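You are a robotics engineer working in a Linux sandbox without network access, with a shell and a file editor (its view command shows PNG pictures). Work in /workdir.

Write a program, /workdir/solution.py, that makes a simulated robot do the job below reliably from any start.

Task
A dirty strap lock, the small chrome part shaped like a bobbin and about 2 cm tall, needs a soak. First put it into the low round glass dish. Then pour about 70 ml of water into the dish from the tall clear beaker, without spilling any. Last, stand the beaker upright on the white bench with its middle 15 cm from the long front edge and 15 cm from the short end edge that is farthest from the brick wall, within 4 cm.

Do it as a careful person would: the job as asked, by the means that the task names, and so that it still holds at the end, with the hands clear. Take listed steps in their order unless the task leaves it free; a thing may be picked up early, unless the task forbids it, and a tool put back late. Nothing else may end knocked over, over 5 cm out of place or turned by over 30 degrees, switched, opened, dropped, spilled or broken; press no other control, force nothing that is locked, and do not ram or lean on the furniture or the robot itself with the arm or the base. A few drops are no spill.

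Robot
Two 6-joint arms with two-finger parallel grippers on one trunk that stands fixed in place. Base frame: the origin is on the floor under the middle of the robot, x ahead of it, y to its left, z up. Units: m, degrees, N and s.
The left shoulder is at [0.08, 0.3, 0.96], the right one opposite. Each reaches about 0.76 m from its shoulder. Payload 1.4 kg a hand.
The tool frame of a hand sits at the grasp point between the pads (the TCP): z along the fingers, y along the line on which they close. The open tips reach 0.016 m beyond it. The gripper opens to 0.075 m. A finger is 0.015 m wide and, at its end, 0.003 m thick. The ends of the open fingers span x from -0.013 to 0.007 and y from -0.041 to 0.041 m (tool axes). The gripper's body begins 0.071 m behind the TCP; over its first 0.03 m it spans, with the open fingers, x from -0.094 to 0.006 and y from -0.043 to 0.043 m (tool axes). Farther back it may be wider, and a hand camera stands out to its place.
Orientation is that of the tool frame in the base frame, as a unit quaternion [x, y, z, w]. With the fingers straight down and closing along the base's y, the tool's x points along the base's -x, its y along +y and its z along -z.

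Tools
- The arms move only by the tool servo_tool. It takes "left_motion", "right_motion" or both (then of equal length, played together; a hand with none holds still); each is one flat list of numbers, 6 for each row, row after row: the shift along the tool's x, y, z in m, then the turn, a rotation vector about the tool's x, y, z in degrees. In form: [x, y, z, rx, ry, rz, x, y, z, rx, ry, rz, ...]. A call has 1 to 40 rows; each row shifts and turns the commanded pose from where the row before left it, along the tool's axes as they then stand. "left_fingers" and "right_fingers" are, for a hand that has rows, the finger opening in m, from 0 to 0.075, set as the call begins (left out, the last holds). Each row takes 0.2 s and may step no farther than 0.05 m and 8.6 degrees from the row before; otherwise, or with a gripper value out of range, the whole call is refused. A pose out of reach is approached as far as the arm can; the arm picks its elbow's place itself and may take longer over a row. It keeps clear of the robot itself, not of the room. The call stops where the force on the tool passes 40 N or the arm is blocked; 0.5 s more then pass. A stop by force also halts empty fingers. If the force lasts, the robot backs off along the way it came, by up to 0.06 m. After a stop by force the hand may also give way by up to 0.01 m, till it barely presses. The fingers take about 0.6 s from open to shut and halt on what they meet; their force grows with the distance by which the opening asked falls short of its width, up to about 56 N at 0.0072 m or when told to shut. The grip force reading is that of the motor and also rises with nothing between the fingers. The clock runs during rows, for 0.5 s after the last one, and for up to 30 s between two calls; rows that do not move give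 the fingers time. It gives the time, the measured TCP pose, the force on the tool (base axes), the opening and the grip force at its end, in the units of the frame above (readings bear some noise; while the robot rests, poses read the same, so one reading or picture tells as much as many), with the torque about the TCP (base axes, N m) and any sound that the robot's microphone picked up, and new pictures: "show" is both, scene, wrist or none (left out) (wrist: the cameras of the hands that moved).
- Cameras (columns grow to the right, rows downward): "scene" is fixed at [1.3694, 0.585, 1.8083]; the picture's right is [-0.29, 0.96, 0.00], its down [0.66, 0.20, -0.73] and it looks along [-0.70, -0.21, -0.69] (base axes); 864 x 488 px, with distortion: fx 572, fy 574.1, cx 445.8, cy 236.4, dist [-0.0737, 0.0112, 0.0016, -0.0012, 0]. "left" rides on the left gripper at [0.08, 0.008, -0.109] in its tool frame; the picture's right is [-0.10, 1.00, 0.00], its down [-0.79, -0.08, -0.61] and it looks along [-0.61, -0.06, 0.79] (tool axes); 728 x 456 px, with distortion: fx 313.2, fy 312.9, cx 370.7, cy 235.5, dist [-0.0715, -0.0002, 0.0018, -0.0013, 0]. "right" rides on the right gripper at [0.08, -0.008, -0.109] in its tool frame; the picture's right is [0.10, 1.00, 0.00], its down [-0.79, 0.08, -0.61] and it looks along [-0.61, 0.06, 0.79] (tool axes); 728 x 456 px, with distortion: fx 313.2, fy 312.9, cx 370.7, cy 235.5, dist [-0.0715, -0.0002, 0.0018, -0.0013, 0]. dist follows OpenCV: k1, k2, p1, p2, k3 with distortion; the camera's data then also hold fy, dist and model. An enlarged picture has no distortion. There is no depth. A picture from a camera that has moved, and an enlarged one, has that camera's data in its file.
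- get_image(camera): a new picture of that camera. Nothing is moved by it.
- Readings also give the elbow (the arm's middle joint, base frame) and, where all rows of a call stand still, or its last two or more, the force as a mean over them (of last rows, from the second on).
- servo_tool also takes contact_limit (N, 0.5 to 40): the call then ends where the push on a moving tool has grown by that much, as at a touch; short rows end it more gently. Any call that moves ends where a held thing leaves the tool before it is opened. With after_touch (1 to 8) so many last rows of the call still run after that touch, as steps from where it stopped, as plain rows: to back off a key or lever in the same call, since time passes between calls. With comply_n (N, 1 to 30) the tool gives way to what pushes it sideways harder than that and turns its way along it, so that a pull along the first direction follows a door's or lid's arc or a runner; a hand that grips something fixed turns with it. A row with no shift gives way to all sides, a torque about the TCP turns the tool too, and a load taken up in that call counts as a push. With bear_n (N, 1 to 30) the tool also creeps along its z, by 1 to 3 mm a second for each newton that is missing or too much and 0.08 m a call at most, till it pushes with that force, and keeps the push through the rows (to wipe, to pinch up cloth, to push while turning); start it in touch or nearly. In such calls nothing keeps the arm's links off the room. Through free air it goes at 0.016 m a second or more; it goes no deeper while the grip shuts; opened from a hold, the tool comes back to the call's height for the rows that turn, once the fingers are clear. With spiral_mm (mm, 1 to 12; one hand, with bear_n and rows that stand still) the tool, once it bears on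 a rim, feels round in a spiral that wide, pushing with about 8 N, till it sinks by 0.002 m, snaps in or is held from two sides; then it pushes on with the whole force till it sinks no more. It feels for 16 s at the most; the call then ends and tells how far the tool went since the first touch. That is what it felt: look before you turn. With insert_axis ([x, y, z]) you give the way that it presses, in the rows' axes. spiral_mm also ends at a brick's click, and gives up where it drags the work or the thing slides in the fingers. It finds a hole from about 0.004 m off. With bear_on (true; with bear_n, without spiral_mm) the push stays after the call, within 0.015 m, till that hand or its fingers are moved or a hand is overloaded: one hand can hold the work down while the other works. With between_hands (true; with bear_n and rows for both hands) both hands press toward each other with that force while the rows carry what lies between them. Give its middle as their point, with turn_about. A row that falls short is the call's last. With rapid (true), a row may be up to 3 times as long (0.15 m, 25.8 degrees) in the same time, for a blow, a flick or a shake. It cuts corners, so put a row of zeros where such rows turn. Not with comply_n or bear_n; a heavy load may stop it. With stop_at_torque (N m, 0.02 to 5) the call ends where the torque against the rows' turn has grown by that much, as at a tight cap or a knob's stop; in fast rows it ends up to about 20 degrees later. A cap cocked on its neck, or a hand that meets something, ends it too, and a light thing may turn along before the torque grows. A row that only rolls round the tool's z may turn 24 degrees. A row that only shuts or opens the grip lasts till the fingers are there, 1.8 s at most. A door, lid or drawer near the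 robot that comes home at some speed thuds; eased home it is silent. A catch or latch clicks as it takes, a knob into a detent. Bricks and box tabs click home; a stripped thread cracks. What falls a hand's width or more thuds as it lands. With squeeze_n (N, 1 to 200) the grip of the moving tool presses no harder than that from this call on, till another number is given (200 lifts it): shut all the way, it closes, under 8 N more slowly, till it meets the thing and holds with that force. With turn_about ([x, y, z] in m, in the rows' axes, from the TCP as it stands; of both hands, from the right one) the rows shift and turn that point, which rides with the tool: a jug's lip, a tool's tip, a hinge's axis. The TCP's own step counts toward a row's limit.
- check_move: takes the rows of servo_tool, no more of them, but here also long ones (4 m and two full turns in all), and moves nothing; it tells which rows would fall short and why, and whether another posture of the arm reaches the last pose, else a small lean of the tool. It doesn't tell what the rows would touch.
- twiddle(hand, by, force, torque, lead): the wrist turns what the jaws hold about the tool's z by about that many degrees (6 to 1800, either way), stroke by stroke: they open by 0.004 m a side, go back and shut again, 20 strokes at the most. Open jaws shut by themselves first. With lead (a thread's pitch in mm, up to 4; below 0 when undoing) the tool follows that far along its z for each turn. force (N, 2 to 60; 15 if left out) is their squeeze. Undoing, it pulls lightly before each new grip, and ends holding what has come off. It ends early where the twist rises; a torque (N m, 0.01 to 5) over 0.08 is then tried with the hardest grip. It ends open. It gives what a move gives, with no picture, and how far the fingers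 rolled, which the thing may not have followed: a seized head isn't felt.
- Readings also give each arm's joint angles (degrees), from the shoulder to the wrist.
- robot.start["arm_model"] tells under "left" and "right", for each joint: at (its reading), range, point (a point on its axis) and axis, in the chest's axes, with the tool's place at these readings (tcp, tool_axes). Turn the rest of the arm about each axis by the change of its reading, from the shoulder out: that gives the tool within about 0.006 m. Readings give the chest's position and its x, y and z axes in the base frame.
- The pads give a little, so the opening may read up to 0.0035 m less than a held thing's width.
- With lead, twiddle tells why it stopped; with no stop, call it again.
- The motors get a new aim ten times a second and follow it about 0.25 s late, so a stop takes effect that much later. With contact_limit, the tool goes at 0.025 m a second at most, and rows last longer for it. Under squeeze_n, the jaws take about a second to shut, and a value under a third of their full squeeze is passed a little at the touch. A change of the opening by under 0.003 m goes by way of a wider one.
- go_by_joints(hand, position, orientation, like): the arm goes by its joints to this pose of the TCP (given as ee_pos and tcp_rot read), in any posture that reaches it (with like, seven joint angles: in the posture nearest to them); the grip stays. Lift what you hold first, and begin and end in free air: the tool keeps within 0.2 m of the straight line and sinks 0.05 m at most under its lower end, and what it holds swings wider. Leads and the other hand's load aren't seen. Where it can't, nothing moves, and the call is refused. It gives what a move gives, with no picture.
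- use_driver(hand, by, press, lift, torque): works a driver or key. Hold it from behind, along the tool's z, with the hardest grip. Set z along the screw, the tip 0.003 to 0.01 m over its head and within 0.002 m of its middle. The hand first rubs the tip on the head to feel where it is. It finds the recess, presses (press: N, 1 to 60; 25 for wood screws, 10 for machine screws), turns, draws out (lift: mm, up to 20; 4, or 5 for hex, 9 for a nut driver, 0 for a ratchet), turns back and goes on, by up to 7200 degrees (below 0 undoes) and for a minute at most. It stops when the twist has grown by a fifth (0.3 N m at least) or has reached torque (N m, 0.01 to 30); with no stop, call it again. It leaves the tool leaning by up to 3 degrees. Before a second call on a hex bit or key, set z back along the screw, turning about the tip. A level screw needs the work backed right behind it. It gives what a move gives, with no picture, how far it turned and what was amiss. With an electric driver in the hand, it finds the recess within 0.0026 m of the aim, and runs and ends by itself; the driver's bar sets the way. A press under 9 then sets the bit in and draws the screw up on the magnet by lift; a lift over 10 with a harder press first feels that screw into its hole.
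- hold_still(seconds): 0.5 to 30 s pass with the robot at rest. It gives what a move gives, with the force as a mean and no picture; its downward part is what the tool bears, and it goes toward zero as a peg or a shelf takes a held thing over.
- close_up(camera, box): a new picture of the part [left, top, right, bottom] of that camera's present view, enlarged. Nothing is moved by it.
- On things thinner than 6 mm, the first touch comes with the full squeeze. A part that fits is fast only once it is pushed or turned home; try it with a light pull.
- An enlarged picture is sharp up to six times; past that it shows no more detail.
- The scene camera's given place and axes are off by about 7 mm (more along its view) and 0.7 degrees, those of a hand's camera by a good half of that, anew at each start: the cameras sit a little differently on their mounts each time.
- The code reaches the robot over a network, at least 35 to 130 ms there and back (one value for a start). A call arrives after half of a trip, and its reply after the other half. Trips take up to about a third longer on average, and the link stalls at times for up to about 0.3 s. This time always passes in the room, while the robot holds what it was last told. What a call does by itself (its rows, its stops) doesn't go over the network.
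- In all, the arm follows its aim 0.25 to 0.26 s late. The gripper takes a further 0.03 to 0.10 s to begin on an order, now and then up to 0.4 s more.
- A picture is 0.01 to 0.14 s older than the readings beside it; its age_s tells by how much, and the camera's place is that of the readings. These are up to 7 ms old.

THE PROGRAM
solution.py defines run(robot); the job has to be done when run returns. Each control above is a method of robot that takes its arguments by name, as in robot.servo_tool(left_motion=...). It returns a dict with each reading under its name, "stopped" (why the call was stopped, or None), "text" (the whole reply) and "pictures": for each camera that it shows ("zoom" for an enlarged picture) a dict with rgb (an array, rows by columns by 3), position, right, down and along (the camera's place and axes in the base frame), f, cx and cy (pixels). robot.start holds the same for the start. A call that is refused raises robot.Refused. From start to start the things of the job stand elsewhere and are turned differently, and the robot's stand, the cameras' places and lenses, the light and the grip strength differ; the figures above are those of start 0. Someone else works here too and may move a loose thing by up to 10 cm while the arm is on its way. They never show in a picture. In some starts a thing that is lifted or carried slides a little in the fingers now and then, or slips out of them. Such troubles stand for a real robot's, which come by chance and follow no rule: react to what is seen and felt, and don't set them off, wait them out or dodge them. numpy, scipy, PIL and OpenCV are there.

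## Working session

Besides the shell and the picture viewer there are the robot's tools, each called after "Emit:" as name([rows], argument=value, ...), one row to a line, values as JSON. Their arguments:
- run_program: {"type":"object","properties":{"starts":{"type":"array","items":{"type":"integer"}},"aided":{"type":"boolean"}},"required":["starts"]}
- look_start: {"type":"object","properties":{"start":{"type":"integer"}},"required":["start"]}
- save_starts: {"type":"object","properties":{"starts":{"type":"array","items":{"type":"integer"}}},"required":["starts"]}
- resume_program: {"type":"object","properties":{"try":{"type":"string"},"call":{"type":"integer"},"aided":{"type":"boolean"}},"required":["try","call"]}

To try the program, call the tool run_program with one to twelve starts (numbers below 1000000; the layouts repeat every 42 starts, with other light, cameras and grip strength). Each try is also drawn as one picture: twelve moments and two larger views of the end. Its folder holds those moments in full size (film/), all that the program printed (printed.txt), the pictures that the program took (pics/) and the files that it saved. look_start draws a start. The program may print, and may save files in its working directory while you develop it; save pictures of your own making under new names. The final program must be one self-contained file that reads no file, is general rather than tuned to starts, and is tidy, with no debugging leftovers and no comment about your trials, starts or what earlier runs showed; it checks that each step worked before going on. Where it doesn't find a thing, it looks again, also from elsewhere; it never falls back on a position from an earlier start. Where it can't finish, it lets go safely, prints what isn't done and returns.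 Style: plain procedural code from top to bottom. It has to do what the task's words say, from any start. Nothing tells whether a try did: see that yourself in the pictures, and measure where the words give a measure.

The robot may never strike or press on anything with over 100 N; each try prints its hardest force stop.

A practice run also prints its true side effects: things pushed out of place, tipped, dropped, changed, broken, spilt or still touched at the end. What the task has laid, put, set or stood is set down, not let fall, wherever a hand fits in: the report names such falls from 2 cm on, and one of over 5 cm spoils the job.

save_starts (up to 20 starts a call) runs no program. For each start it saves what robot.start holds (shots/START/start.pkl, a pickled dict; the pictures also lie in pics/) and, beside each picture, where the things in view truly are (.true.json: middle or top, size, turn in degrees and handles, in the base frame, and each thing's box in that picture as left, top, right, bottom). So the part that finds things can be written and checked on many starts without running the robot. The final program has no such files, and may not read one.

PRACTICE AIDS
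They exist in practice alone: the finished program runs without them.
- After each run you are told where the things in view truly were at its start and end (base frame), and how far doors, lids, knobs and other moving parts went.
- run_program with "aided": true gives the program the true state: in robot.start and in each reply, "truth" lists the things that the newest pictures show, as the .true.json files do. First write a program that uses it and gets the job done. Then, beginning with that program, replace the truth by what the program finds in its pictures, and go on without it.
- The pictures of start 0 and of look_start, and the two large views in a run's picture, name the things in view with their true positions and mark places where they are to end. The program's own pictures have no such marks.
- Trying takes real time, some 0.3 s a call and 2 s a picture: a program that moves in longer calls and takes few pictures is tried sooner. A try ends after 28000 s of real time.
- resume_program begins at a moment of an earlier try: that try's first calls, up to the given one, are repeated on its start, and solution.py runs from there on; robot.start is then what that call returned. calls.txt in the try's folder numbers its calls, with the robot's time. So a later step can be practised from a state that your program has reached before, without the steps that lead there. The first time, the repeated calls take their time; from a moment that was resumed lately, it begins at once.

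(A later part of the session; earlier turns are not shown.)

```bash
cd /workdir && cat build.sh && wc -l src/*.py && cat src/p1_motion.py
```

```text
#!/bin/sh
cd /workdir; if [ "$1" = final ]; then cat src/p*.py | grep -v '#D$' > solution.py; else cat src/p*.py > solution.py; fi; python -m pyflakes solution.py 2>/dev/null; python -c "import ast;ast.parse(open('/workdir/solution.py').read())"; wc -l solution.py
  222 src/p1_motion.py
  230 src/p2_vision.py
  176 src/p3_look.py
  176 src/p4_plan.py
  357 src/p5_task.py
   43 src/p6_debug.py
 1204 total
"""Put the strap lock into the dish, pour 70 ml of water on it, and stand the beaker at its place."""

import cv2
import numpy as np
from scipy import ndimage
from scipy.spatial.transform import Rotation

WANTED_ML = 70
BEAKER_PLACE = np.array([0.15, 0.15, 0.0])  # from the bench's front edge and from its end edge


class Retry(Exception):
    """Something is not as expected: look again and plan anew."""


class GiveUp(Exception):
    """The job can't go on."""


# ---------------------------------------------------------------- geometry
# A pose is a 4 x 4 matrix, a path a stack of them. Lengths are in m, angles in degrees.

UP = np.array([0.0, 0.0, 1.0])
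FLAT = np.array([1.0, 1.0, 0.0])


def length(v):
    return np.linalg.norm(v, axis=-1)


def unit(v):
    return v / np.maximum(length(v), 1e-12)[..., None]


def heading(azimuth):
    return np.array([np.cos(np.radians(azimuth)), np.sin(np.radians(azimuth)), 0.0])


def azimuth_of(v):
    return np.degrees(np.arctan2(v[..., 1], v[..., 0]))


def turn(vectors):
    return Rotation.from_rotvec(np.reshape(vectors, (-1, 3)), degrees=True).as_matrix().reshape(np.shape(vectors) + (3,))


def turn_between(a, b):
    return Rotation.from_matrix(b[:3, :3] @ a[:3, :3].T).as_rotvec(degrees=True)


def make_pose(place, axes):
    pose = np.zeros(np.broadcast_shapes(np.shape(place)[:-1], np.shape(axes)[:-2]) + (4, 4))
    pose[..., :3, :3], pose[..., :3, 3], pose[..., 3, 3] = axes, place, 1
    return pose


def tool_axes(azimuth, pitch):
    """The fingers point toward the azimuth, by the pitch below level."""
    return Rotation.from_euler("ZY", [azimuth, 90 + pitch], degrees=True).as_matrix()


def shifted(pose, shift):
    return make_pose(pose[..., :3, 3] + shift, pose[..., :3, :3])


def backed(pose, back, up):
    """A tool pose drawn back on the level, and raised."""
    return shifted(pose, up * UP - back * unit(pose[..., :3, 2] * FLAT))


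def apply(pose, points):
    if np.ndim(points) == 1:
        return pose[..., :3, :3] @ points + pose[..., :3, 3]
    return points @ np.swapaxes(pose[..., :3, :3], -1, -2) + pose[..., None, :3, 3]


def between(a, b, parts):
    parts = parts[:, None]
    return make_pose(a[:3, 3] + parts * (b - a)[:3, 3], turn(parts * turn_between(a, b)) @ a[:3, :3])


def straight(poses, step, swing):
    """A path along straight lines through the poses, without the first."""
    path = []
    for a, b in zip(poses[:-1], poses[1:]):
        count = int(max(length((b - a)[:3, 3]) / step, length(turn_between(a, b)) / swing)) + 1
        path.append(between(a, b, np.arange(1, count + 1) / count))
    return np.concatenate(path)


def best_of(found, keep):
    return sorted(found, key=lambda one: -one[0])[:keep]


# ---------------------------------------------------------------- the arms

HANDS = ("left", "right")
SIDE = {"left": 1, "right": -1}
TURRET = {"left": np.array([0.06, 0.3, 0.96]), "right": np.array([0.06, -0.3, 0.96])}
SHOULDER, UPPER_ARM, FOREARM, WRIST, CRANK = 0.02, 0.264, 0.2522, 0.074, 13.77
WRIST_TO_TCP = np.array([0.044, 0.0, 0.166])
JOINT_MIN = np.array([-140, -86, CRANK, -86, -86, -109])
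JOINT_MAX = np.array([140, 116, 173, 87.5, 86, 109])
STIFFNESS = np.radians([80, 80, 90, 12, 12, 12])  # N m a degree
FRICTION_LAG = np.array([0.25, 0.6, 0.6, 0.5, 0.35, 0.35])
WIDE_OPEN = 0.075


def arm_chain(hand, joints):
    """For rows of joint angles: the tool's poses, a point on each joint, and its axis."""
    q = np.radians(joints)
    out = np.stack([np.cos(q[:, 0]), np.sin(q[:, 0]), 0 * q[:, 0]], -1)
    across = np.cross(UP, out)
    leans = (q[:, 1], q[:, 1] + q[:, 2] - np.radians(CRANK), q[:, 1:4].sum(1))
    points = [TURRET[hand] + 0 * out, TURRET[hand] + SHOULDER * out]
    for link, lean in zip((UPPER_ARM, FOREARM, WRIST), leans):
        points.append(points[-1] + link * (np.sin(lean)[:, None] * out + np.cos(lean)[:, None] * UP))
    wrist = Rotation.from_euler("ZYX", np.stack([q[:, 0], leans[2], q[:, 4]], -1)).as_matrix()
    axes = wrist @ turn(joints[:, 5:] * UP)
    spins = [UP + 0 * out, across, across, across, wrist[:, :, 0], wrist[:, :, 2]]
    poses = make_pose(points[-1] + axes @ WRIST_TO_TCP, axes)
    return poses, np.stack(points + points[-1:], 1), np.stack(spins, 1)


def joints_for(hand, poses):
    """Joint angles for poses, and by how much the stretched arm falls short of each."""
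    w = apply(poses, -WRIST_TO_TCP) - TURRET[hand]
    out = unit(w * FLAT)
    across = np.einsum("...i,...ij->...j", np.cross(UP, out), poses[..., :3, :3])
    lean = np.arctan2((out * poses[..., :3, 2]).sum(-1), poses[..., 2, 2]) % (2 * np.pi)
    r = length(w * FLAT) - SHOULDER - WRIST * np.sin(lean)
    h = w[..., 2] - WRIST * np.cos(lean)
    bend = np.arccos(np.clip((r * r + h * h - UPPER_ARM ** 2 - FOREARM ** 2) / (2 * UPPER_ARM * FOREARM), -1, 1))
    shoulder = np.arctan2(r, h) - np.arctan2(FOREARM * np.sin(bend), UPPER_ARM + FOREARM * np.cos(bend))
    elbow = bend + np.radians(CRANK)
    joints = np.stack([np.arctan2(w[..., 1], w[..., 0]), shoulder, elbow, lean - shoulder - elbow,
                       -np.arcsin(np.clip(across[..., 2], -1, 1)), np.arctan2(across[..., 0], across[..., 1])], -1)
    return np.degrees(joints), np.hypot(r, h) - UPPER_ARM - FOREARM


def take_readings(arm, reply):
    hand = arm["hand"]
    a = reply[hand + "_joint angles"]
    mirror = -SIDE[hand]
    arm["joints"] = np.array([mirror * a[0], a[1], a[3], a[4], mirror * (a[5] - 90), mirror * a[6]])
    arm["read"] = make_pose(reply[hand + "_ee_pos"], Rotation.from_quat(reply[hand + "_tcp_rot"]).as_matrix())
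    arm["gap"] = reply[hand + "_finger_gap"]


def new_arm(robot, hand):
    """aim is the pose that the hand is to read, command what the motors were told so as to get there.
    shift and twist are how the readings differ from the scene camera's frame, in which all plans are made."""
    arm = {"robot": robot, "hand": hand, "held": None, "load": 0.0, "drift": np.zeros(6), "trim": np.zeros(6),
           "shift": np.zeros(3), "twist": np.eye(3)}
    take_readings(arm, robot.start)
    arm["aim"] = arm["command"] = arm["read"]
    return arm


def as_read(arm, poses):
    return make_pose(poses[..., :3, 3] + arm["shift"], poses[..., :3, :3] @ arm["twist"].T)


def where(arm, which="aim"):
    return make_pose(arm[which][:3, 3] - arm["shift"], arm[which][:3, :3] @ arm["twist"])


def send(arm, commands, **options):
    """Play commanded poses as rows."""
    path = np.concatenate([[arm["command"]], straight([arm["command"], *commands], 0.045, 8.0)])
    steps = np.linalg.inv(path[:-1]) @ path[1:]
    rows = np.hstack([steps[:, :3, 3], Rotation.from_matrix(steps[:, :3, :3]).as_rotvec(degrees=True)])
    for batch in np.array_split(rows, (len(rows) + 39) // 40):
        reply = arm["robot"].servo_tool(**{arm["hand"] + "_motion": batch.ravel().tolist()}, **options)
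        take_readings(arm, reply)
        trace(arm, reply)  #D
        if reply["stopped"] or "out of reach" in reply["text"]:
            arm.update(aim=arm["read"], command=arm["read"], drift=np.zeros(6), trim=np.zeros(6))
            raise Retry(f"the {arm['hand']} arm stopped short ({reply['stopped'] or 'out of reach'})")
    arm["command"] = path[-1]


def follow(arm, path, **options):
    """Follow a path, leading each joint by what friction and the load hold it back."""
    path = as_read(arm, np.reshape(path, (-1, 4, 4)))
    wanted, short = joints_for(arm["hand"], path)
    if short.max() > 0.015:
        raise Retry("a move is out of reach")
    _, points, spins = arm_chain(arm["hand"], wanted)
    sag = arm["load"] * np.cross(spins, path[:, None, :3, 3] - points)[..., 2] / STIFFNESS
    changes = np.diff(wanted, axis=0, prepend=[joints_for(arm["hand"], arm["aim"])[0]])
    commands = []
    for q, give, change in zip(wanted, sag, changes):
        arm["drift"] = np.clip(arm["drift"] + change / 0.3, -1, 1)
        arm["trim"] = arm["trim"] * np.exp(-np.abs(change).max() / 25)
        commands.append(np.clip(q + give + FRICTION_LAG * arm["drift"] + arm["trim"], JOINT_MIN, JOINT_MAX))
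    arm["aim"] = path[-1]
    send(arm, arm_chain(arm["hand"], np.array(commands))[0], **options)


def move(arm, poses, step):
    """Go in straight lines through the poses, by a step a row."""
    follow(arm, straight([where(arm), *poses], step, 1 + 180 * step))


def learn_trim(arm, gain):
    error = joints_for(arm["hand"], arm["aim"])[0] - arm["joints"]
    arm["trim"] = np.clip(arm["trim"] + gain * error, -2.5, 2.5)


def settle(arm, tolerance=0.002):
    """Nudge the joints until the hand reads what was aimed at; a degree counts like 2 mm."""
    for _ in range(3):
        if max(length((arm["aim"] - arm["read"])[:3, 3]), 0.002 * length(turn_between(arm["aim"], arm["read"]))) < tolerance:
            break
        learn_trim(arm, 0.8)
        follow(arm, where(arm))


def set_fingers(arm, gap, **options):
    """Open or shut the fingers where they stand."""
    send(arm, [arm["command"]] * 6, **{arm["hand"] + "_fingers": gap}, **options)
```

```bash
cd /workdir && cat src/p2_vision.py src/p3_look.py
```

```text
# ---------------------------------------------------------------- the things
# All three are round.
# rings: height, radius, degrees that show on either side of the near point from above and from below, half thickness
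# walls: height and radius at both ends; inside: the same for the inner wall; sure: the least score of a true sighting
# grips: the fingers' pitch, the TCP's height, how far it stays short of the axis; way: stops before a grip (back, up)

BEAKER = {"name": "beaker", "height": 0.11, "radius": 0.036, "weight": 2.5, "sure": 0.42,
          "rings": [(0.109, 0.0353, 180, 180, 0.001), (0.109, 0.0353, 180, 180, -0.001), (0.0, 0.033, 90, 90, 0)],
          "walls": [(0.002, 0.033, 0.107, 0.0359)], "inside": (0.002, 0.0315, 0.11, 0.0345),
          "grips": [(28, 0.064, 0.002), (34, 0.064, 0.002), (21, 0.075, 0.003), (14, 0.086, 0.004), (7, 0.096, 0.006)],
          "way": [(0.13, 0.05), (0.065, 0.012), (0.035, 0.003)], "open": WIDE_OPEN, "gaps": (0.06, 0.0735), "squeeze": 40}
DISH = {"name": "dish", "height": 0.035, "radius": 0.04, "sure": 0.42,
        "rings": [(0.034, 0.039, 180, 180, 0.0011), (0.034, 0.039, 180, 180, -0.0011), (0.0, 0.034, 90, 90, 0)],
        "walls": [(0.002, 0.035, 0.033, 0.0397)], "inside": (0.003, 0.0325, 0.035, 0.038),
        "grips": [(48, 0.027, 0.001), (42, 0.027, 0.0), (35, 0.031, 0.002), (28, 0.044, 0.014), (22, 0.058, 0.02)],
        "way": [(0.035, 0.06)]}
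LOCK = {"name": "strap lock", "height": 0.024, "radius": 0.009, "weight": 0.0, "sure": 0.47,
        "rings": [(0.0, 0.009, 90, 180, 0), (0.006, 0.009, 135, 90, 0), (0.024, 0.005, 180, 90, 0)],
        "walls": [(0.0, 0.009, 0.006, 0.009), (0.007, 0.006, 0.022, 0.006)],
        "grips": [(48, 0.0225, 0.006), (42, 0.0225, 0.006), (58, 0.023, 0.005), (36, 0.0235, 0.007)],
        "way": [(0.14, 0.12), (0.045, 0.05), (0.018, 0.022)], "open": 0.04, "gaps": (0.006, 0.03), "squeeze": 25}
THINGS = (BEAKER, DISH, LOCK)
LYING_AXES = [unit(heading(azimuth) - 0.16 * UP) for azimuth in range(0, 360, 20)]
LYING_HEIGHT = 0.008  # of the strap lock's middle
BENCH_TOP, BENCH_THICKNESS = 0.94, 0.03


# ---------------------------------------------------------------- finding things in a picture

def project(picture, points):
    d = points - picture["position"]
    depth = np.maximum(d @ picture["along"], 1e-3)
    x, y = d @ picture["right"] / depth, d @ picture["down"] / depth
    if "dist" in picture:
        k1, k2, p1, p2, _ = picture["dist"]
        r2 = np.minimum(x * x + y * y, 3.0)
        scale = 1 + k1 * r2 + k2 * r2 * r2
        x, y = (x * scale + 2 * p1 * x * y + p2 * (r2 + 2 * x * x),
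                y * scale + 2 * p2 * x * y + p1 * (r2 + 2 * y * y))
    return np.stack([picture["cx"] + picture["f"] * x, picture["cy"] + picture.get("fy", picture["f"]) * y], -1)


def on_level(picture, point, height):
    """Where the line of sight through a point meets a level."""
    ray = point - picture["position"]
    return picture["position"] + ray * (height - picture["position"][2]) / ray[2]


def sample(image, pixels):
    """The image's values at the pixels, zero outside of it."""
    spots = pixels.astype(np.float32).reshape(-1, pixels.shape[-2], 2)
    return cv2.remap(image, spots, None, cv2.INTER_LINEAR).reshape(pixels.shape[:-1] + image.shape[2:])


def blurred(image, sigma):
    return cv2.GaussianBlur(image, (0, 0), sigma)


def edge_field(picture, sigma=1.0):
    """For each pixel its edge's strength (0 to 1) and direction, as a vector of twice the angle."""
    image = blurred(np.log(picture["rgb"].astype(np.float32) + 20), sigma)
    gx, gy = cv2.Sobel(image, -1, 1, 0, scale=1 / 8), cv2.Sobel(image, -1, 0, 1, scale=1 / 8)
    xx, yy, xy = (gx * gx).mean(2), (gy * gy).mean(2), (gx * gy).mean(2)
    slope = np.sqrt(xx + yy) + 1e-6
    grain = 0.004 + 3 * np.percentile(slope, 25)
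    field = np.dstack([xx - yy, 2 * xy]) / (slope * (slope + grain))[..., None]
    if "hidden" in picture:
        field[picture["hidden"]] = 0
    return field.astype(np.float32)


def outline(thing, foot, axis, eye, count=200):
    """Points on the lines that a thing shows to an eye, and the way of the line at each."""
    height = (eye - foot) @ axis
    toward = eye - foot - height * axis
    away = max(np.linalg.norm(toward), 1e-6)
    near = toward / away
    side = np.cross(axis, near)
    rings = [(h, r, above if height > h else below, thickness) for h, r, above, below, thickness in thing["rings"]]
    spacing = (sum(2 * r * np.radians(arc) for _, r, arc, _ in rings)
               + sum(2 * (h1 - h0) for h0, _, h1, _ in thing["walls"])) / count
    points, ways = [], []
    for h, r, arc, thickness in rings:
        t = np.radians(np.linspace(-arc, arc, int(2 * r * np.radians(arc) / spacing)))[:, None]
        ring = foot + h * axis + r * (np.cos(t) * near + np.sin(t) * side)
        ways.append(np.cos(t) * side - np.sin(t) * near)
        points.append(ring + thickness * unit(np.cross(ways[-1], ring - eye)))
    for h0, r0, h1, r1 in thing["walls"]:
        graze = np.clip((r0 + (r1 - r0) * (height - h0) / (h1 - h0)) / away, -1, 1)
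        for sign in (-1, 1):
            out = graze * near + sign * np.sqrt(1 - graze ** 2) * side
            line = np.linspace(h0 * axis + r0 * out, h1 * axis + r1 * out, int((h1 - h0) / spacing) + 2)
            points.append(foot + line)
            ways.append(unit(line[-1] - line[0]) + 0 * line)
    return np.concatenate(points), np.concatenate(ways)


def edge_keys(picture, points, ways):
    """What the edge field holds where lines run through the points in these ways."""
    u, v = np.moveaxis(unit(project(picture, points + 1e-4 * ways) - project(picture, points)), -1, 0)
    return np.stack([v * v - u * u, -2 * u * v], -1).astype(np.float32)


def agreement(field, pixels, keys):
    return (sample(field, pixels) * keys).sum(-1).mean(-1)


def pixels_a_metre(picture, point):
    return picture["f"] / max((point - picture["position"]) @ picture["along"], 1e-3)


def middle_of(thing, foot, axis):
    return foot + axis * thing["height"] / 2


def sweep(picture, field, thing, foot, axis, reach, stride):
    """Slide a thing's outline up to reach across the view. Gives the best two (score, foot, axis)."""
    points, ways = outline(thing, foot, axis, picture["position"], 80)
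    pixels, keys = project(picture, points).astype(np.float32), edge_keys(picture, points, ways)
    scale = pixels_a_metre(picture, middle_of(thing, foot, axis))
    steps = np.arange(-int(reach * scale / stride), int(reach * scale / stride) + 1) * stride
    shifts = np.stack(np.meshgrid(steps, steps), -1).astype(np.float32)
    scores = np.array([agreement(field, pixels + row[:, None], keys) for row in shifts])
    peaks = np.argwhere(scores == ndimage.maximum_filter(scores, 7))
    across = np.array([picture["right"], picture["down"]]) / scale
    return best_of([(scores[i, j], foot + shifts[i, j] @ across, axis)
                    for i, j in peaks[np.argsort(-scores[tuple(peaks.T)])[:2]]], 2)


def polish(picture, field, thing, foot, axis, spread, swing, doubt):
    """Better a pose by ever smaller trial moves, at first of spread (m) and swing (degrees)."""
    dice = np.random.default_rng(0)
    for size in np.geomspace(1, 0.12, 10):
        points, ways = outline(thing, foot, axis, picture["position"])
        pivot = points.mean(0)
        moves = dice.normal(size=(160, 7)) * (dice.random((160, 7)) < 0.6) * size
        moves[0] = 0
        pivots = pivot + spread * (moves[:, :3] + moves[:, 3:4] * (pivot - picture["position"]) / (2 * thing["radius"]))
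        spins = turn(moves[:, 4:] * swing)
        trials = (points - pivot) @ np.swapaxes(spins, 1, 2) + pivots[:, None]
        feet, axes = spins @ (foot - pivot) + pivots, spins @ axis
        scores = agreement(field, project(picture, trials), edge_keys(picture, points, ways)) - doubt(feet, axes)
        foot, axis = feet[scores.argmax()], axes[scores.argmax()]
    return scores.max(), foot, axis


def fit(picture, thing, middle, axes, reach, depth, lean):
    """Find a thing whose middle is up to reach across the view and depth along it from a guess,
    leaning up to lean from one of the axes. Gives (score, foot, axis)."""
    eye = picture["position"]
    distance, view, scale = np.linalg.norm(middle - eye), unit(middle - eye), pixels_a_metre(picture, middle)

    def doubt(feet, tried):
        off = np.linalg.norm(middle_of(thing, feet, tried) - eye, axis=-1) - distance
        leaning = np.degrees(np.arccos(np.clip(tried @ np.transpose(axes), -1, 1))).min(-1)
        return 0.02 * (off / depth) ** 2 + 0.02 * (leaning / lean) ** 2

    slack = max(1 / scale, 0.03 * thing["radius"], reach / 60)
    layers = round(depth / distance * max(thing["radius"], thing["height"] / 2) / (2 * slack))
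    rolls = round(np.radians(lean) * thing["height"] / (4 * slack))
    field = edge_field(picture)
    rough = blurred(field, slack * scale)
    found = []
    for axis in [turn(view * lean * k / (rolls + 0.5)) @ a for a in axes for k in range(-rolls, rolls + 1)]:
        for layer in range(-layers, layers + 1):
            foot = middle + view * depth * layer / (layers + 0.5) - axis * thing["height"] / 2
            found += sweep(picture, rough, thing, foot, axis, reach, 1.5 * slack * scale)
    for sigma, spread, keep in ((slack * scale / 2, slack, 6), (0.7, slack / 2, 3)):
        level = blurred(field, sigma)
        swing = min(lean / 3, np.degrees(spread / thing["radius"]))
        found = [polish(picture, level, thing, foot, axis, spread, swing, doubt) for _, foot, axis in best_of(found, keep)]
    return best_of(found, 1)[0]


def in_view(picture, points, margin=0):
    pixels = project(picture, points)
    return ((pixels >= margin) & (pixels < np.array(picture["rgb"].shape[1::-1]) - margin)).all(-1)


def likely_places(picture, thing, cells, axes, keep):
    """Middles of what looks most like the thing around the given spots of the bench, as (score, middle)."""
    field, levels, found = edge_field(picture, 0.7), {}, []
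    height = BENCH_TOP + thing["height"] / 2
    for cell in cells[in_view(picture, cells, -20)]:
        sigma = max(round(0.05 * thing["radius"] * pixels_a_metre(picture, cell)), 0.7)
        if sigma not in levels:
            levels[sigma] = blurred(field, sigma)
        for axis in axes:
            found += sweep(picture, levels[sigma], thing, cell + (UP - axis) * thing["height"] / 2, axis, 0.055, 1.4 * sigma)
    places = []
    for score, foot, axis in best_of(found, len(found)):
        middle = on_level(picture, middle_of(thing, foot, axis), height)
        if len(places) < keep and all(np.linalg.norm(middle - other) > 0.02 for _, other in places):
            places.append((score, middle))
    return places


def find_corner(picture):
    """The bench's front corner that is away from the brick wall, as a pose with x into the bench
    and y along its front, and about the length (m) seen of the worse seen of the two edges."""
    rgb = blurred(picture["rgb"].astype(np.float32), 0.7)
    warmth = (rgb[..., 0] - rgb[..., 2]) / (rgb[..., 0] + 10)
    wood = np.clip((warmth - 0.3) / 0.15, 0, 1) * (rgb[..., 1] > 0.45 * rgb[..., 0])
    white = np.clip((0.45 - np.abs(warmth)) / 0.15, 0, 1) * np.clip((rgb.min(2) - 50) / 30, 0, 1)
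    pivot = np.array([0.5, -0.3, BENCH_TOP])

    def borders(field, inward, along, spots):
        """For each offset of an edge and place of the corner, the length of bench border from there on."""
        lines = pivot + spots[:, None] * inward
        lines[(picture["position"] - lines) @ inward < 0, 2] -= BENCH_THICKNESS
        points = lines[:, None] + np.arange(spots[0], 0.65, spots[1] - spots[0])[:, None] * along
        outer, on, inner, inside = (project(picture, points + step * inward) for step in (-0.005, 0, 0.005, 0.04))
        line = (sample(field, on) * edge_keys(picture, points, along)).sum(-1)
        floor = sample(wood, outer) * (1 - sample(wood, inner))
        votes = (0.6 * floor + line) * sample(white, inside) - sample(wood, inside) - 0.15 * in_view(picture, points)
        return np.cumsum(votes[:, ::-1], 1)[:, ::-1][:, :len(spots)] * (spots[1] - spots[0])

    yaw = 0
    for sigma, turns, spots in ((2.0, np.arange(-60, 61, 1.0), np.arange(-0.4, 0.4, 0.008)),
                                (1.0, np.arange(-1.5, 1.6, 0.25), np.arange(-0.03, 0.03, 0.002))):
        field, found = edge_field(picture, sigma), []
        for angle in yaw + turns:
            x, y = heading(angle), heading(angle + 90)
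            front, end = borders(field, x, y, spots), borders(field, y, x, spots).T
            i, j = np.unravel_index((front + end).argmax(), front.shape)
            found.append((front[i, j] + end[i, j], angle, pivot + spots[i] * x + spots[j] * y, min(front[i, j], end[i, j])))
        _, yaw, pivot, seen = best_of(found, 1)[0]
    return make_pose(pivot, turn(yaw * UP)), seen


# ---------------------------------------------------------------- the hands' shapes and cameras
# In tool axes, with a finger's y counted outward from its pad. A ball is x, y, z and radius.

FINGER_BALLS = np.array([[0.001, 0.002, 0.011, 0.004], [-0.001, 0.003, -0.005, 0.006], [-0.003, 0.006, -0.025, 0.009],
                         [-0.005, 0.011, -0.045, 0.012], [-0.006, 0.011, -0.062, 0.014], [-0.022, 0.003, -0.013, 0.007],
                         [-0.045, 0.006, -0.04, 0.01], [-0.085, 0.01, -0.065, 0.015], [-0.045, 0.008, -0.065, 0.018]])
BODY_BALLS = np.array([[-0.044, 0, -0.11, 0.045], [-0.044, 0, -0.17, 0.04], [-0.044, 0, -0.24, 0.045],
                       [-0.005, 0, -0.08, 0.014], [0.02, 0, -0.12, 0.012], [0.05, 0, -0.12, 0.012], [0.087, 0, -0.12, 0.018]])
FINGER_EDGES = np.array([[[0.005, 0.0054, 0.004], [0.005, 0.0079, -0.01]], [[0.005, 0.0114, -0.019], [0.005, 0.0239, -0.049]],
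                         [[-0.012, 0.0, 0.003], [-0.055, 0.0, -0.0477]]])
FINGER_CORNERS = np.array([[0.005, 0, 0.015], [0.005, 0.004, 0.015], [-0.005, 0, 0.013], [0.005, 0.024, -0.049],
                           [0.005, 0.024, -0.068], [0.005, 0, -0.068], [-0.075, 0, -0.068]])
PALM_CORNERS = np.array([[x, y, z] for x, z in ((0.005, -0.065), (-0.09, -0.11)) for y in (-0.06, 0.06)])


def both_fingers(points, gap):
    left = points.copy()
    left[..., 1] += gap / 2
    right = left.copy()
    right[..., 1] *= -1
    return np.concatenate([left, right])


def hand_balls(gap):
    return np.concatenate([both_fingers(FINGER_BALLS, gap), BODY_BALLS])


def carried(picture, pose):
    """The picture with its camera's place and axes put through a pose."""
    axes = {key: pose[:3, :3] @ picture[key] for key in ("right", "down", "along")}
    return {**picture, **axes, "position": apply(pose, np.array(picture["position"]))}


def hand_lens(arm, picture):
    """A hand's camera in tool axes, moved on its mount till the fingers' edges lie where it sees them."""
    lens = carried(picture, np.linalg.inv(arm["read"]))
    edges = both_fingers(FINGER_EDGES, arm["gap"])
    points = np.linspace(edges[:, 0], edges[:, 1], 15).reshape(-1, 3)
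    keys = edge_keys(lens, points, np.tile(unit(edges[:, 1] - edges[:, 0]), (15, 1)))
    field, offset = edge_field(lens), np.zeros(3)
    for sigma, reach in ((2.5, 0.013), (0.5, 0.002)):
        trials = offset + np.stack(np.meshgrid(*[np.linspace(-reach, reach, 19)] * 3), -1).reshape(-1, 3)
        offset = trials[agreement(blurred(field, sigma), project(lens, points + trials[:, None]), keys).argmax()]
    note('mount', offset * 1000)  #D
    return {**lens, "position": lens["position"] - offset}


def camera_now(world, camera):
    if camera == "scene":
        return world["scene"]
    return carried(world["arms"][camera]["lens"], where(world["arms"][camera], "read"))


def look(world, camera, middle, radius):
    """A new picture of a ball-shaped region, as much enlarged as it allows, with the hand's own parts marked."""
    lens = camera_now(world, camera)
    size = np.array(lens["rgb"].shape[1::-1])
    pixels = project(lens, middle + radius * np.array([lens["right"], lens["down"], -lens["right"], -lens["down"]]))
    half = size / 2 * np.clip((np.ptp(pixels, axis=0) / size).max(), 1 / 6, 1)
    centre = np.clip((pixels.min(0) + pixels.max(0)) / 2, half, size - half)
    box = [int(round(v)) for v in (*(centre - half), *(centre + half))]
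    reply = world["robot"].close_up(camera=camera, box=box)
    keep_truth(reply)  #D
    picture = {**reply["pictures"]["zoom"], **{key: lens[key] for key in ("position", "right", "down", "along")}}
    hidden = np.zeros(picture["rgb"].shape[:2], np.uint8)
    if camera in HANDS:
        arm = world["arms"][camera]
        for part in (*np.split(both_fingers(FINGER_CORNERS, arm["gap"]), 2), PALM_CORNERS):
            hull = cv2.convexHull(project(picture, apply(where(arm, "read"), part)).astype(np.int32))
            cv2.fillConvexPoly(hidden, hull, 1)
            cv2.polylines(hidden, [hull], True, 1, 5)
    return {**picture, "hidden": hidden > 0}


def view_room(world, arm, pose, points):
    """By how much the scene camera's lines of sight to the points pass clear of an arm in this pose."""
    hinges = arm_chain(arm["hand"], joints_for(arm["hand"], as_read(arm, pose[None]))[0])[1][0] - arm["shift"]
    links = np.linspace(hinges[1:3], hinges[2:4], 8).reshape(-1, 3)
    hand = hand_balls(arm["gap"])
    centres = np.concatenate([links, apply(pose, hand[:, :3])]) - points[:, None]
    radii = np.concatenate([np.full(len(links), 0.05), hand[:, 3]])
    rays = unit(world["scene"]["position"] - points)[:, None]
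    nearest = np.maximum((centres * rays).sum(-1, keepdims=True), 0) * rays
    return (length(centres - nearest) - radii).min(-1)


# ---------------------------------------------------------------- keeping track of the things
# world["seen"] holds the middle and the axis of each thing that is on the bench.

def seek(world, camera, thing, middle, axes, reach, lean=None):
    """Look closely for a thing near a guess. Gives its middle, its axis and the picture, or None."""
    picture = look(world, camera, middle, reach + np.hypot(thing["radius"], thing["height"] / 2))
    depth = 0.03 if camera == "scene" else 1.3 * reach
    score, foot, axis = fit(picture, thing, middle, axes, reach, depth, lean or (1 if camera == "scene" else 6))
    pixels = project(picture, outline(thing, foot, axis, picture["position"])[0])
    shown = sample(np.float32(~picture["hidden"]), pixels).mean()
    log_fit(world, camera, thing, picture, middle, score, shown, foot, axis, axes, reach, depth, lean)  #D
    if score > thing["sure"] * max(shown, 0.6):
        return middle_of(thing, foot, axis), axis, picture
    return None


def spot(world, camera, thing, middle, reach, lying):
    """Note where a thing rests on the bench, if it is found near the guess."""
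    found = seek(world, camera, thing, middle, LYING_AXES if lying else [UP], reach, 12 if lying else None)
    if found:
        height = BENCH_TOP + (LYING_HEIGHT if lying else thing["height"] / 2)
        middle = on_level(found[2], found[0], height) if camera == "scene" else found[0] * FLAT + height * UP
        world["seen"][thing["name"]] = (middle, found[1] if lying else UP)
    return bool(found)


def bench_grid(world, inward, along):
    return apply(world["bench"], np.array([[x, y, 0] for x in inward for y in along]))


def search(world, camera, things):
    """Go over the front part of the bench with one camera. Gives the things that it didn't find."""
    tiles = []
    for along in (0.15, 0.39, 0.63, 0.87):
        cells = bench_grid(world, (0.05, 0.13, 0.21, 0.29), along + np.array([-0.08, 0, 0.08]))
        if in_view(camera_now(world, camera), cells).any():
            tiles.append((look(world, camera, cells.mean(0) + 0.03 * UP, 0.2), cells))
    missing = list(things)
    for thing, lying in [(thing, False) for thing in things] + [(LOCK, True)]:
        if thing in missing:
            axes = LYING_AXES[::2] if lying else [UP]
            guesses = [guess for picture, cells in tiles for guess in likely_places(picture, thing, cells, axes, 3)]
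            note('guesses', thing['name'], [(round(float(s), 2), m[:2].round(2).tolist()) for s, m in best_of(guesses, 3)])  #D
            if any(spot(world, camera, thing, middle, 0.015 if camera == "scene" else 0.05, lying)
                   for _, middle in best_of(guesses, 3)):
                missing.remove(thing)
    return missing


def place_of(world, thing):
    return world["seen"][thing["name"]][0] * FLAT + BENCH_TOP * UP


def is_lying(world, thing):
    return world["seen"][thing["name"]][1][2] < 0.5


def still_there(world, thing):
    return thing["name"] in world["seen"] and spot(world, "scene", thing, world["seen"][thing["name"]][0], 0.03,
                                                   is_lying(world, thing))


def on_bench(world):
    """The things that stand by themselves: not in a hand, nor in the dish."""
    held = [arm["held"] for arm in world["arms"].values()]
    return [thing for thing in THINGS if thing not in held and not (thing is LOCK and world["lock in dish"])]


def check_places(world, things):
    """Make sure that the things have stayed where they were, as far as the arms let the scene camera see."""
    for thing in things:
        before = world["seen"][thing["name"]][0]
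        room = min(view_room(world, arm, where(arm), before[None])[0] for arm in world["arms"].values())
        if room > thing["radius"] and not (still_there(world, thing) and length(world["seen"][thing["name"]][0] - before) < 0.01):
            raise Retry(f"the {thing['name']} is not where it was")


def sight(world, arm, thing, reach):
    """Find a thing with the hand's camera, and learn from that where the hand truly is."""
    middle, axis = world["seen"][thing["name"]]
    found = seek(world, arm["hand"], thing, middle, [axis], reach, 15 if is_lying(world, thing) else None)
    if not found:
        raise Retry(f"the {arm['hand']} hand doesn't see the {thing['name']} where it was")
    pose = where(arm, "read")
    spin = np.eye(3) if thing is LOCK else turn(np.degrees(np.cross(found[1], UP)))
    arm["shift"] = arm["read"][:3, 3] - middle - spin @ (pose[:3, 3] - found[0])
    arm["twist"] = arm["read"][:3, :3].T @ spin @ pose[:3, :3]
    note('  shift', arm['shift'] * 1000, 'twist', Rotation.from_matrix(arm['twist']).as_rotvec(degrees=True))  #D
```

```bash
cd /workdir && cat src/p4_plan.py src/p6_debug.py
```

```text
# ---------------------------------------------------------------- planning
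# Choices are made by cost: about 1 is a little awkward, HOPELESS can't be done.
# A grip is the tool's pose in the frame of a thing: at its foot, z up its axis, x the way the hand faces.

HOPELESS, RELAY_COST = 40, 3
SWINGS = np.arange(-60, 61, 12)  # of the hand, away from straight out
CARRY_HEIGHT = 0.018
FREE_STRIP = (0.06, 0.21)  # the part of the bench, from its front edge, where loads travel and rest


def grips_of(thing):
    return np.array([make_pose([-short, 0, height], tool_axes(0, pitch)) for pitch, height, short in thing["grips"]])


def off_strip(world, points):
    inward = (points - world["bench"][:3, 3]) @ world["bench"][:3, 0]
    return np.maximum(FREE_STRIP[0] - inward, 0) + np.maximum(inward - FREE_STRIP[1], 0) / 2


def clearance(world, centres, radii, others):
    """The least distance from balls to the other things."""
    least = np.full(centres.shape[:-2], 1.0)
    for thing in others:
        d = centres - place_of(world, thing)
        out, over = np.hypot(d[..., 0], d[..., 1]) - thing["radius"], d[..., 2] - thing["height"]
        away = np.hypot(np.maximum(out, 0), np.maximum(over, 0)) + np.minimum(np.maximum(out, over), 0)
        least = np.minimum(least, (away - radii).min(-1))
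    return least


def hand_cost(world, arm, poses, gap, others):
    """What tool poses cost for being near the arm's limits, the bench and the other things."""
    joints, short = joints_for(arm["hand"], as_read(arm, poses))
    room = np.delete(np.minimum(joints - JOINT_MIN, JOINT_MAX - joints), 2, -1).min(-1)
    balls = hand_balls(gap)
    centres = apply(poses, balls[:, :3])
    over_bench = (centres[..., 2] - balls[:, 3]).min(-1) - BENCH_TOP
    return (5 * np.exp(short / 0.008) + 5 * np.exp(-room / 5) + 2 * np.exp(-over_bench / 0.006)
            + 10 * np.exp(-clearance(world, centres, balls[:, 3], others) / 0.008))


def load_cost(world, thing, stands, others):
    """What poses of a carried thing cost for being near the others, high up or off the free strip."""
    skin = np.array([thing["radius"] * heading(azimuth) for azimuth in range(0, 360, 30)])
    feet = stands[..., :3, 3]
    return (10 * np.exp(-clearance(world, apply(stands, skin), 0, others) / 0.008) + (off_strip(world, feet) / 0.03) ** 2
            + ((feet[..., 2] - BENCH_TOP - CARRY_HEIGHT) / (0.015 if thing is BEAKER else 0.04)) ** 2)


def others_than(world, *things):
    return [thing for thing in on_bench(world) if thing not in things]


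def reaching(world, arm, thing, grips, spots):
    """For each grip and each spot, the cost and the tool's pose of the best way to a thing there."""
    facing = azimuth_of(spots + arm["shift"] - TURRET[arm["hand"]])[:, None] + SWINGS
    poses = make_pose(spots[:, None], turn(facing[..., None] * UP)) @ grips[:, None, None]
    gripped = LOCK if thing is DISH else thing
    others = others_than(world, thing, gripped)
    stops = [(0, 0), *thing["way"], np.mean(thing["way"][:2], axis=0)]
    costs = np.max([hand_cost(world, arm, backed(poses, *stop), gripped["open"], others) for stop in stops], 0)
    costs += (SWINGS / 60) ** 2 + 0.2 * np.arange(len(grips))[:, None, None]
    best = costs.argmin(-1)
    return costs.min(-1), np.take_along_axis(poses, best[..., None, None, None], 2)[:, :, 0]


def resting_spots(world, thing, near):
    """Spots where a thing may be stood for a while, the given one first, and what each costs."""
    spots = np.vstack([near, bench_grid(world, np.linspace(*FREE_STRIP, 6), np.arange(0.1, 0.8, 0.025))])
    room = clearance(world, spots[:, None], thing["radius"], others_than(world, thing))
    return spots, 20 * np.exp(-room / 0.012) + (off_strip(world, spots) / 0.02) ** 2 + 2 * length(spots - near)


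def choose(world, thing, ending_cost, holder=None):
    """Choose the arm and the grip with which to move a thing toward the step's ending. Gives them
    and a spot at which it has to change hands or grips first, or None if it needn't."""
    here = place_of(world, thing) if holder is None else stand_of(holder)[:3, 3] * FLAT + BENCH_TOP * UP
    spots, spot_costs = resting_spots(world, thing, here)
    grips = grips_of(thing)
    tables = [(arm, grips, reaching(world, arm, thing, grips, spots)[0], ending_cost(world, arm, grips))
              for arm in world["arms"].values()]
    onward = RELAY_COST + spot_costs + np.min([costs + endings[:, None] for _, _, costs, endings in tables], (0, 1))
    if holder is not None:
        grips = holder["grip"][None]
        tables = [(holder, grips, reaching(world, holder, thing, grips, spots)[0], ending_cost(world, holder, grips))]
    options = []
    for arm, grips, costs, endings in tables:
        for grip, cost, ending in zip(grips, costs, endings):
            first = cost[0] if holder is None else 0
            options.append((first + ending, arm, grip, None))
            options.append((first + (cost + onward).min(), arm, grip, spots[(cost + onward).argmin()]))
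    cost, arm, grip, relay = min(options, key=lambda option: option[0])
    note('choose', thing['name'], round(cost, 1), arm['hand'], grip[:3, 3] * 1000, round(np.degrees(np.arcsin(-grip[2, 2]))), None if relay is None else relay * 100)  #D
    if cost > HOPELESS:
        raise GiveUp(f"no way was found to move the {thing['name']} within the arms' reach")
    return arm, grip, relay


def stand_of(arm):
    """The pose of the thing that an arm holds."""
    return where(arm) @ np.linalg.inv(arm["grip"])


def route(world, arm, target, gap):
    """Poses to go through on the way to a target: the straight line, bent by trials till it costs least."""
    parts = np.linspace(0, 1, 33)
    line = between(where(arm), target, parts)
    weights = np.maximum(1 - np.abs(4 * parts[:, None] - [1, 2, 3]), 0)
    dice, bends, others = np.random.default_rng(0), np.zeros((3, 3)), on_bench(world)
    for spread in (0.1, 0.06, 0.04, 0.025, 0.015, 0.01):
        trials = dice.normal(size=(120, 1, 3)) + 0.6 * dice.normal(size=(120, 3, 3))
        trials = bends + spread * np.linspace(0, 1, 120)[:, None, None] * trials * [1, 1, 0.15 if arm["held"] is BEAKER else 0.7]
        paths = shifted(line, weights @ trials)
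        costs = hand_cost(world, arm, paths, gap, others)
        if arm["held"]:
            costs += load_cost(world, arm["held"], paths @ np.linalg.inv(arm["grip"]), others)
        steps = length(np.diff(paths[..., :3, 3], axis=1))
        best = ((steps * (5 + 10 * costs[:, 1:])).sum(1) + 0.3 * costs.max(1)).argmin()
        bends = trials[best]
    note('route', arm['hand'], costs[best, [0, -1]], costs[best].max().round(1), (paths[best, ::8, :3, 3] * 100).round().astype(int).tolist())  #D
    if costs[best].max() > 12 + 2 * costs[best, [0, -1]].max():
        raise Retry(f"the {arm['hand']} hand has no clear way")
    return paths[best, 8::8]


def lookout(arm, azimuth, pitch=45, radius=0.26):
    """A pose near the shoulder and above all that stands on the bench."""
    return make_pose(TURRET[arm["hand"]] + radius * heading(azimuth) + 0.15 * UP - arm["shift"], tool_axes(azimuth, pitch))


def parking(world, arm):
    """The pose, turned outward, in which an arm hides least of the work from the scene camera."""
    points = np.array([middle for middle, _ in world["seen"].values()] + [apply(world["bench"], BEAKER_PLACE)])
    strip = bench_grid(world, FREE_STRIP, np.arange(0.1, 0.8, 0.05))
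    poses = [lookout(arm, SIDE[arm["hand"]] * azimuth) for azimuth in (20, 35, 5, 50)]
    return min(poses, key=lambda pose: np.maximum(0.07 - view_room(world, arm, pose, points), 0).sum()
               + 0.1 * (view_room(world, arm, pose, strip) < 0.03).mean())


def pouring(world, facing, way, tilts):
    """Poses of the beaker as it tips toward the dish, with the hand facing one way and the water going another."""
    ahead = heading(way)
    spins = turn(np.outer(tilts, np.cross(UP, ahead)))
    back = np.interp(tilts, [0, 45], [0.072, 0.011])
    height = np.interp(tilts, [0, 50], [CARRY_HEIGHT + 0.007, 0.015]) + BEAKER["height"] * np.cos(np.radians(tilts))
    lips = place_of(world, DISH) - np.outer(back, ahead) + np.outer(np.maximum(height, 0.064), UP)
    return make_pose(lips - spins @ (0.035 * ahead + BEAKER["height"] * UP), spins @ turn(facing * UP))


def best_pour(world, arm, grips):
    """For each grip the cost of the best pour, the way that the hand faces in it, and the way of the water.
    The water leaves well ahead of the lower finger."""
    outward = azimuth_of(place_of(world, DISH) + arm["shift"] - TURRET[arm["hand"]])
    options = np.array([(swing, aside) for swing in SWINGS for aside in (-68, -55, -40, 40, 55, 68)])
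    ways = outward + np.cumsum(options, 1)
    stands = np.array([pouring(world, facing, way, np.array([0, 25, 50, 62, 73])) for facing, way in ways])
    costs = hand_cost(world, arm, stands @ grips[:, None, None], 0.07, [DISH]).max(-1)
    costs += (options[:, 0] / 60) ** 2 + (68 - np.abs(options[:, 1])) / 60 + (off_strip(world, stands[:, 0, :3, 3]) / 0.025) ** 2
    if arm["held"]:
        costs += 4 * length((stands[:, 0] - stand_of(arm))[:, :3, 3]) - 4 * length(place_of(world, DISH) - stand_of(arm)[:3, 3])
    costs += ((grips[:, 2, 3] - grips_of(BEAKER)[0, 2, 3]) / 0.015)[:, None] ** 2
    return costs.min(1), ways[costs.argmin(1)]


def dish_cost(world, arm, grips):
    return np.full(len(grips), 2 * reaching(world, arm, DISH, grips_of(DISH), place_of(world, DISH)[None])[0].min())


def place_cost(world, arm, grips):
    return reaching(world, arm, BEAKER, grips, world["goal"][None])[0][:, 0]


def pour_cost(world, arm, grips):
    return best_pour(world, arm, grips)[0] + np.minimum(place_cost(world, arm, grips), RELAY_COST)
import pickle, time, os  #D
DBG = {'t': 0, 'n': 0, 'ims': [], 'truth': {}, 'calls': 0}  #D
np.set_printoptions(precision=1, suppress=True, linewidth=200)  #D
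def note(*a):  #D
    with open('log.txt', 'a') as f: print(DBG['t'], *a, file=f)  #D
def trace(arm, reply):  #D
    h = arm["hand"]; DBG['t'] = reply['t']  #D
    extra = [l for l in reply['text'].split('\n') if not l.startswith(('left_', 'right_', 'chest', 't:')) and 'allow a turn' not in l]  #D
    e = (arm["read"][:3, 3] - arm["aim"][:3, 3]) * 1000  #D
    with open('trace.txt', 'a') as f: print(f"{reply['t']} {h} {arm['read'][:3, 3] * 1000} e={e} r={turn_between(arm['aim'], arm['read'])} gap={arm['gap']} g={reply[h + '_gripper_force']} q={arm['joints'].round()}", *extra, file=f)  #D
    if extra: note('!!', *extra); print('!!', reply['t'], *extra)  #D
def keep_truth(reply):  #D
    DBG['t'] = reply.get('t', DBG['t'])  #D
    for t in reply.get('truth', []): DBG['truth'][t['name'][:3]] = t  #D
def log_fit(world, camera, thing, picture, middle, score, shown, foot, axis, axes, reach, depth, lean):  #D
    DBG['n'] += 1; n = DBG['n']  #D
    ok = score > thing['sure'] * max(shown, 0.6)  #D
    note(f"#{n} {camera} {thing['name']} {score:.2f}/{shown:.2f}{'' if ok else ' NO'} d", (middle_of(thing, foot, axis) - middle) * 1000, 'lean %.1f' % np.degrees(np.arccos(min(axis[2], 1))))  #D
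    os.makedirs('fits', exist_ok=True)  #D
    pickle.dump(dict(picture={**picture, 'rgb': cv2.imencode('.png', picture['rgb'])[1], 'hidden': np.packbits(picture['hidden'])}, camera=camera, name=thing['name'], middle=middle, axes=axes, reach=reach, depth=depth, lean=lean, score=score, shown=shown, foot=foot, axis=axis), open(f'fits/{n:03d}.pkl', 'wb'))  #D
    im = picture['rgb'][:, :, ::-1].copy(); u = project(picture, outline(thing, foot, axis, picture['position'], 60)[0])  #D
    im[cv2.morphologyEx(np.uint8(picture['hidden']), cv2.MORPH_GRADIENT, np.ones((2, 2), np.uint8)) > 0] = (255, 0, 255)  #D
    c = (u.min(0) + u.max(0)) / 2; w = max(np.ptp(u, axis=0).max() * 0.65, 30); s = 100 / w  #D
    out = cv2.warpAffine(cv2.GaussianBlur(im, (0, 0), max(0.4 / s, 0.1)), np.array([[s, 0, -(c[0] - w) * s], [0, s, -(c[1] - w) * s]]), (200, 200))  #D
    for p in (u - c + w) * s: cv2.circle(out, (int(p[0] * 16), int(p[1] * 16)), 10, (0, 0, 255), -1, cv2.LINE_AA, 4)  #D
    if camera != 'scene': out = out[::-1, ::-1].copy()  #D
    cv2.putText(out, f"{n} {camera[0]} {score:.2f}/{shown:.2f}", (3, 14), 0, 0.5, (255, 0, 0) if ok else (0, 0, 255), 1 if ok else 2); DBG['ims'].append(out)  #D
def log_water(camera, thing, levels, votes):  #D
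    open(f"fits/{DBG['n']:03d}.water", 'w')  #D
    pk = np.flatnonzero(votes == ndimage.maximum_filter1d(votes, 15)); pk = pk[np.argsort(-votes[pk])[:3]]  #D
    note('   water', camera, thing['name'], *['%.1fmm %.0fml %.2f |' % (levels[i] * 1000, content(thing, levels[i])[0], votes[i] - np.median(votes)) for i in pk])  #D
def log_pour(world, arm, tilt):  #D
    p = look(world, 'scene', place_of(world, DISH) + 0.04 * UP, 0.08); cv2.imwrite(f"pour{DBG['n']}.jpg", p['rgb'][:, :, ::-1])  #D
    p = look(world, arm['hand'], where(arm)[:3, 3], 0.3); cv2.imwrite(f"pourh{DBG['n']}.jpg", p['rgb'][::-1, ::-1, ::-1])  #D
    note('TILT %.1f' % tilt, DBG['truth'].get('bea', {}).get('tilt'), DBG['truth'].get('bea', {}).get('foot_top_z'))  #D
    if DBG['truth']: note('   pour err', 1000 * (np.array(DBG['truth']['bea']['centre']) - DBG['truth']['gla']['centre'] - apply(stand_of(arm), 0.055 * UP) + world['seen']['dish'][0]), 'way', unit(stand_of(arm)[:2, 2]))  #D
def log_end(world):  #D
    if world['poured']:  #D
        for th in (BEAKER, DISH):  #D
            a = np.arange(0, 300, 0.5); print('end', th['name'], a[water_votes(world, 'scene', th, *world['seen'][th['name']], a).argmax()], end='; ')  #D
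    ims = DBG['ims'] + [np.zeros((200, 200, 3), np.uint8)] * (-len(DBG['ims']) % 9)  #D
    for k in range(0, len(ims), 63): cv2.imwrite(f'fits{k // 63}.jpg', np.vstack([np.hstack(ims[i:i + 9]) for i in range(k, min(k + 63, len(ims)), 9)]))  #D
    print('t', DBG['t'], 'cpu', round(time.process_time()))  #D
```

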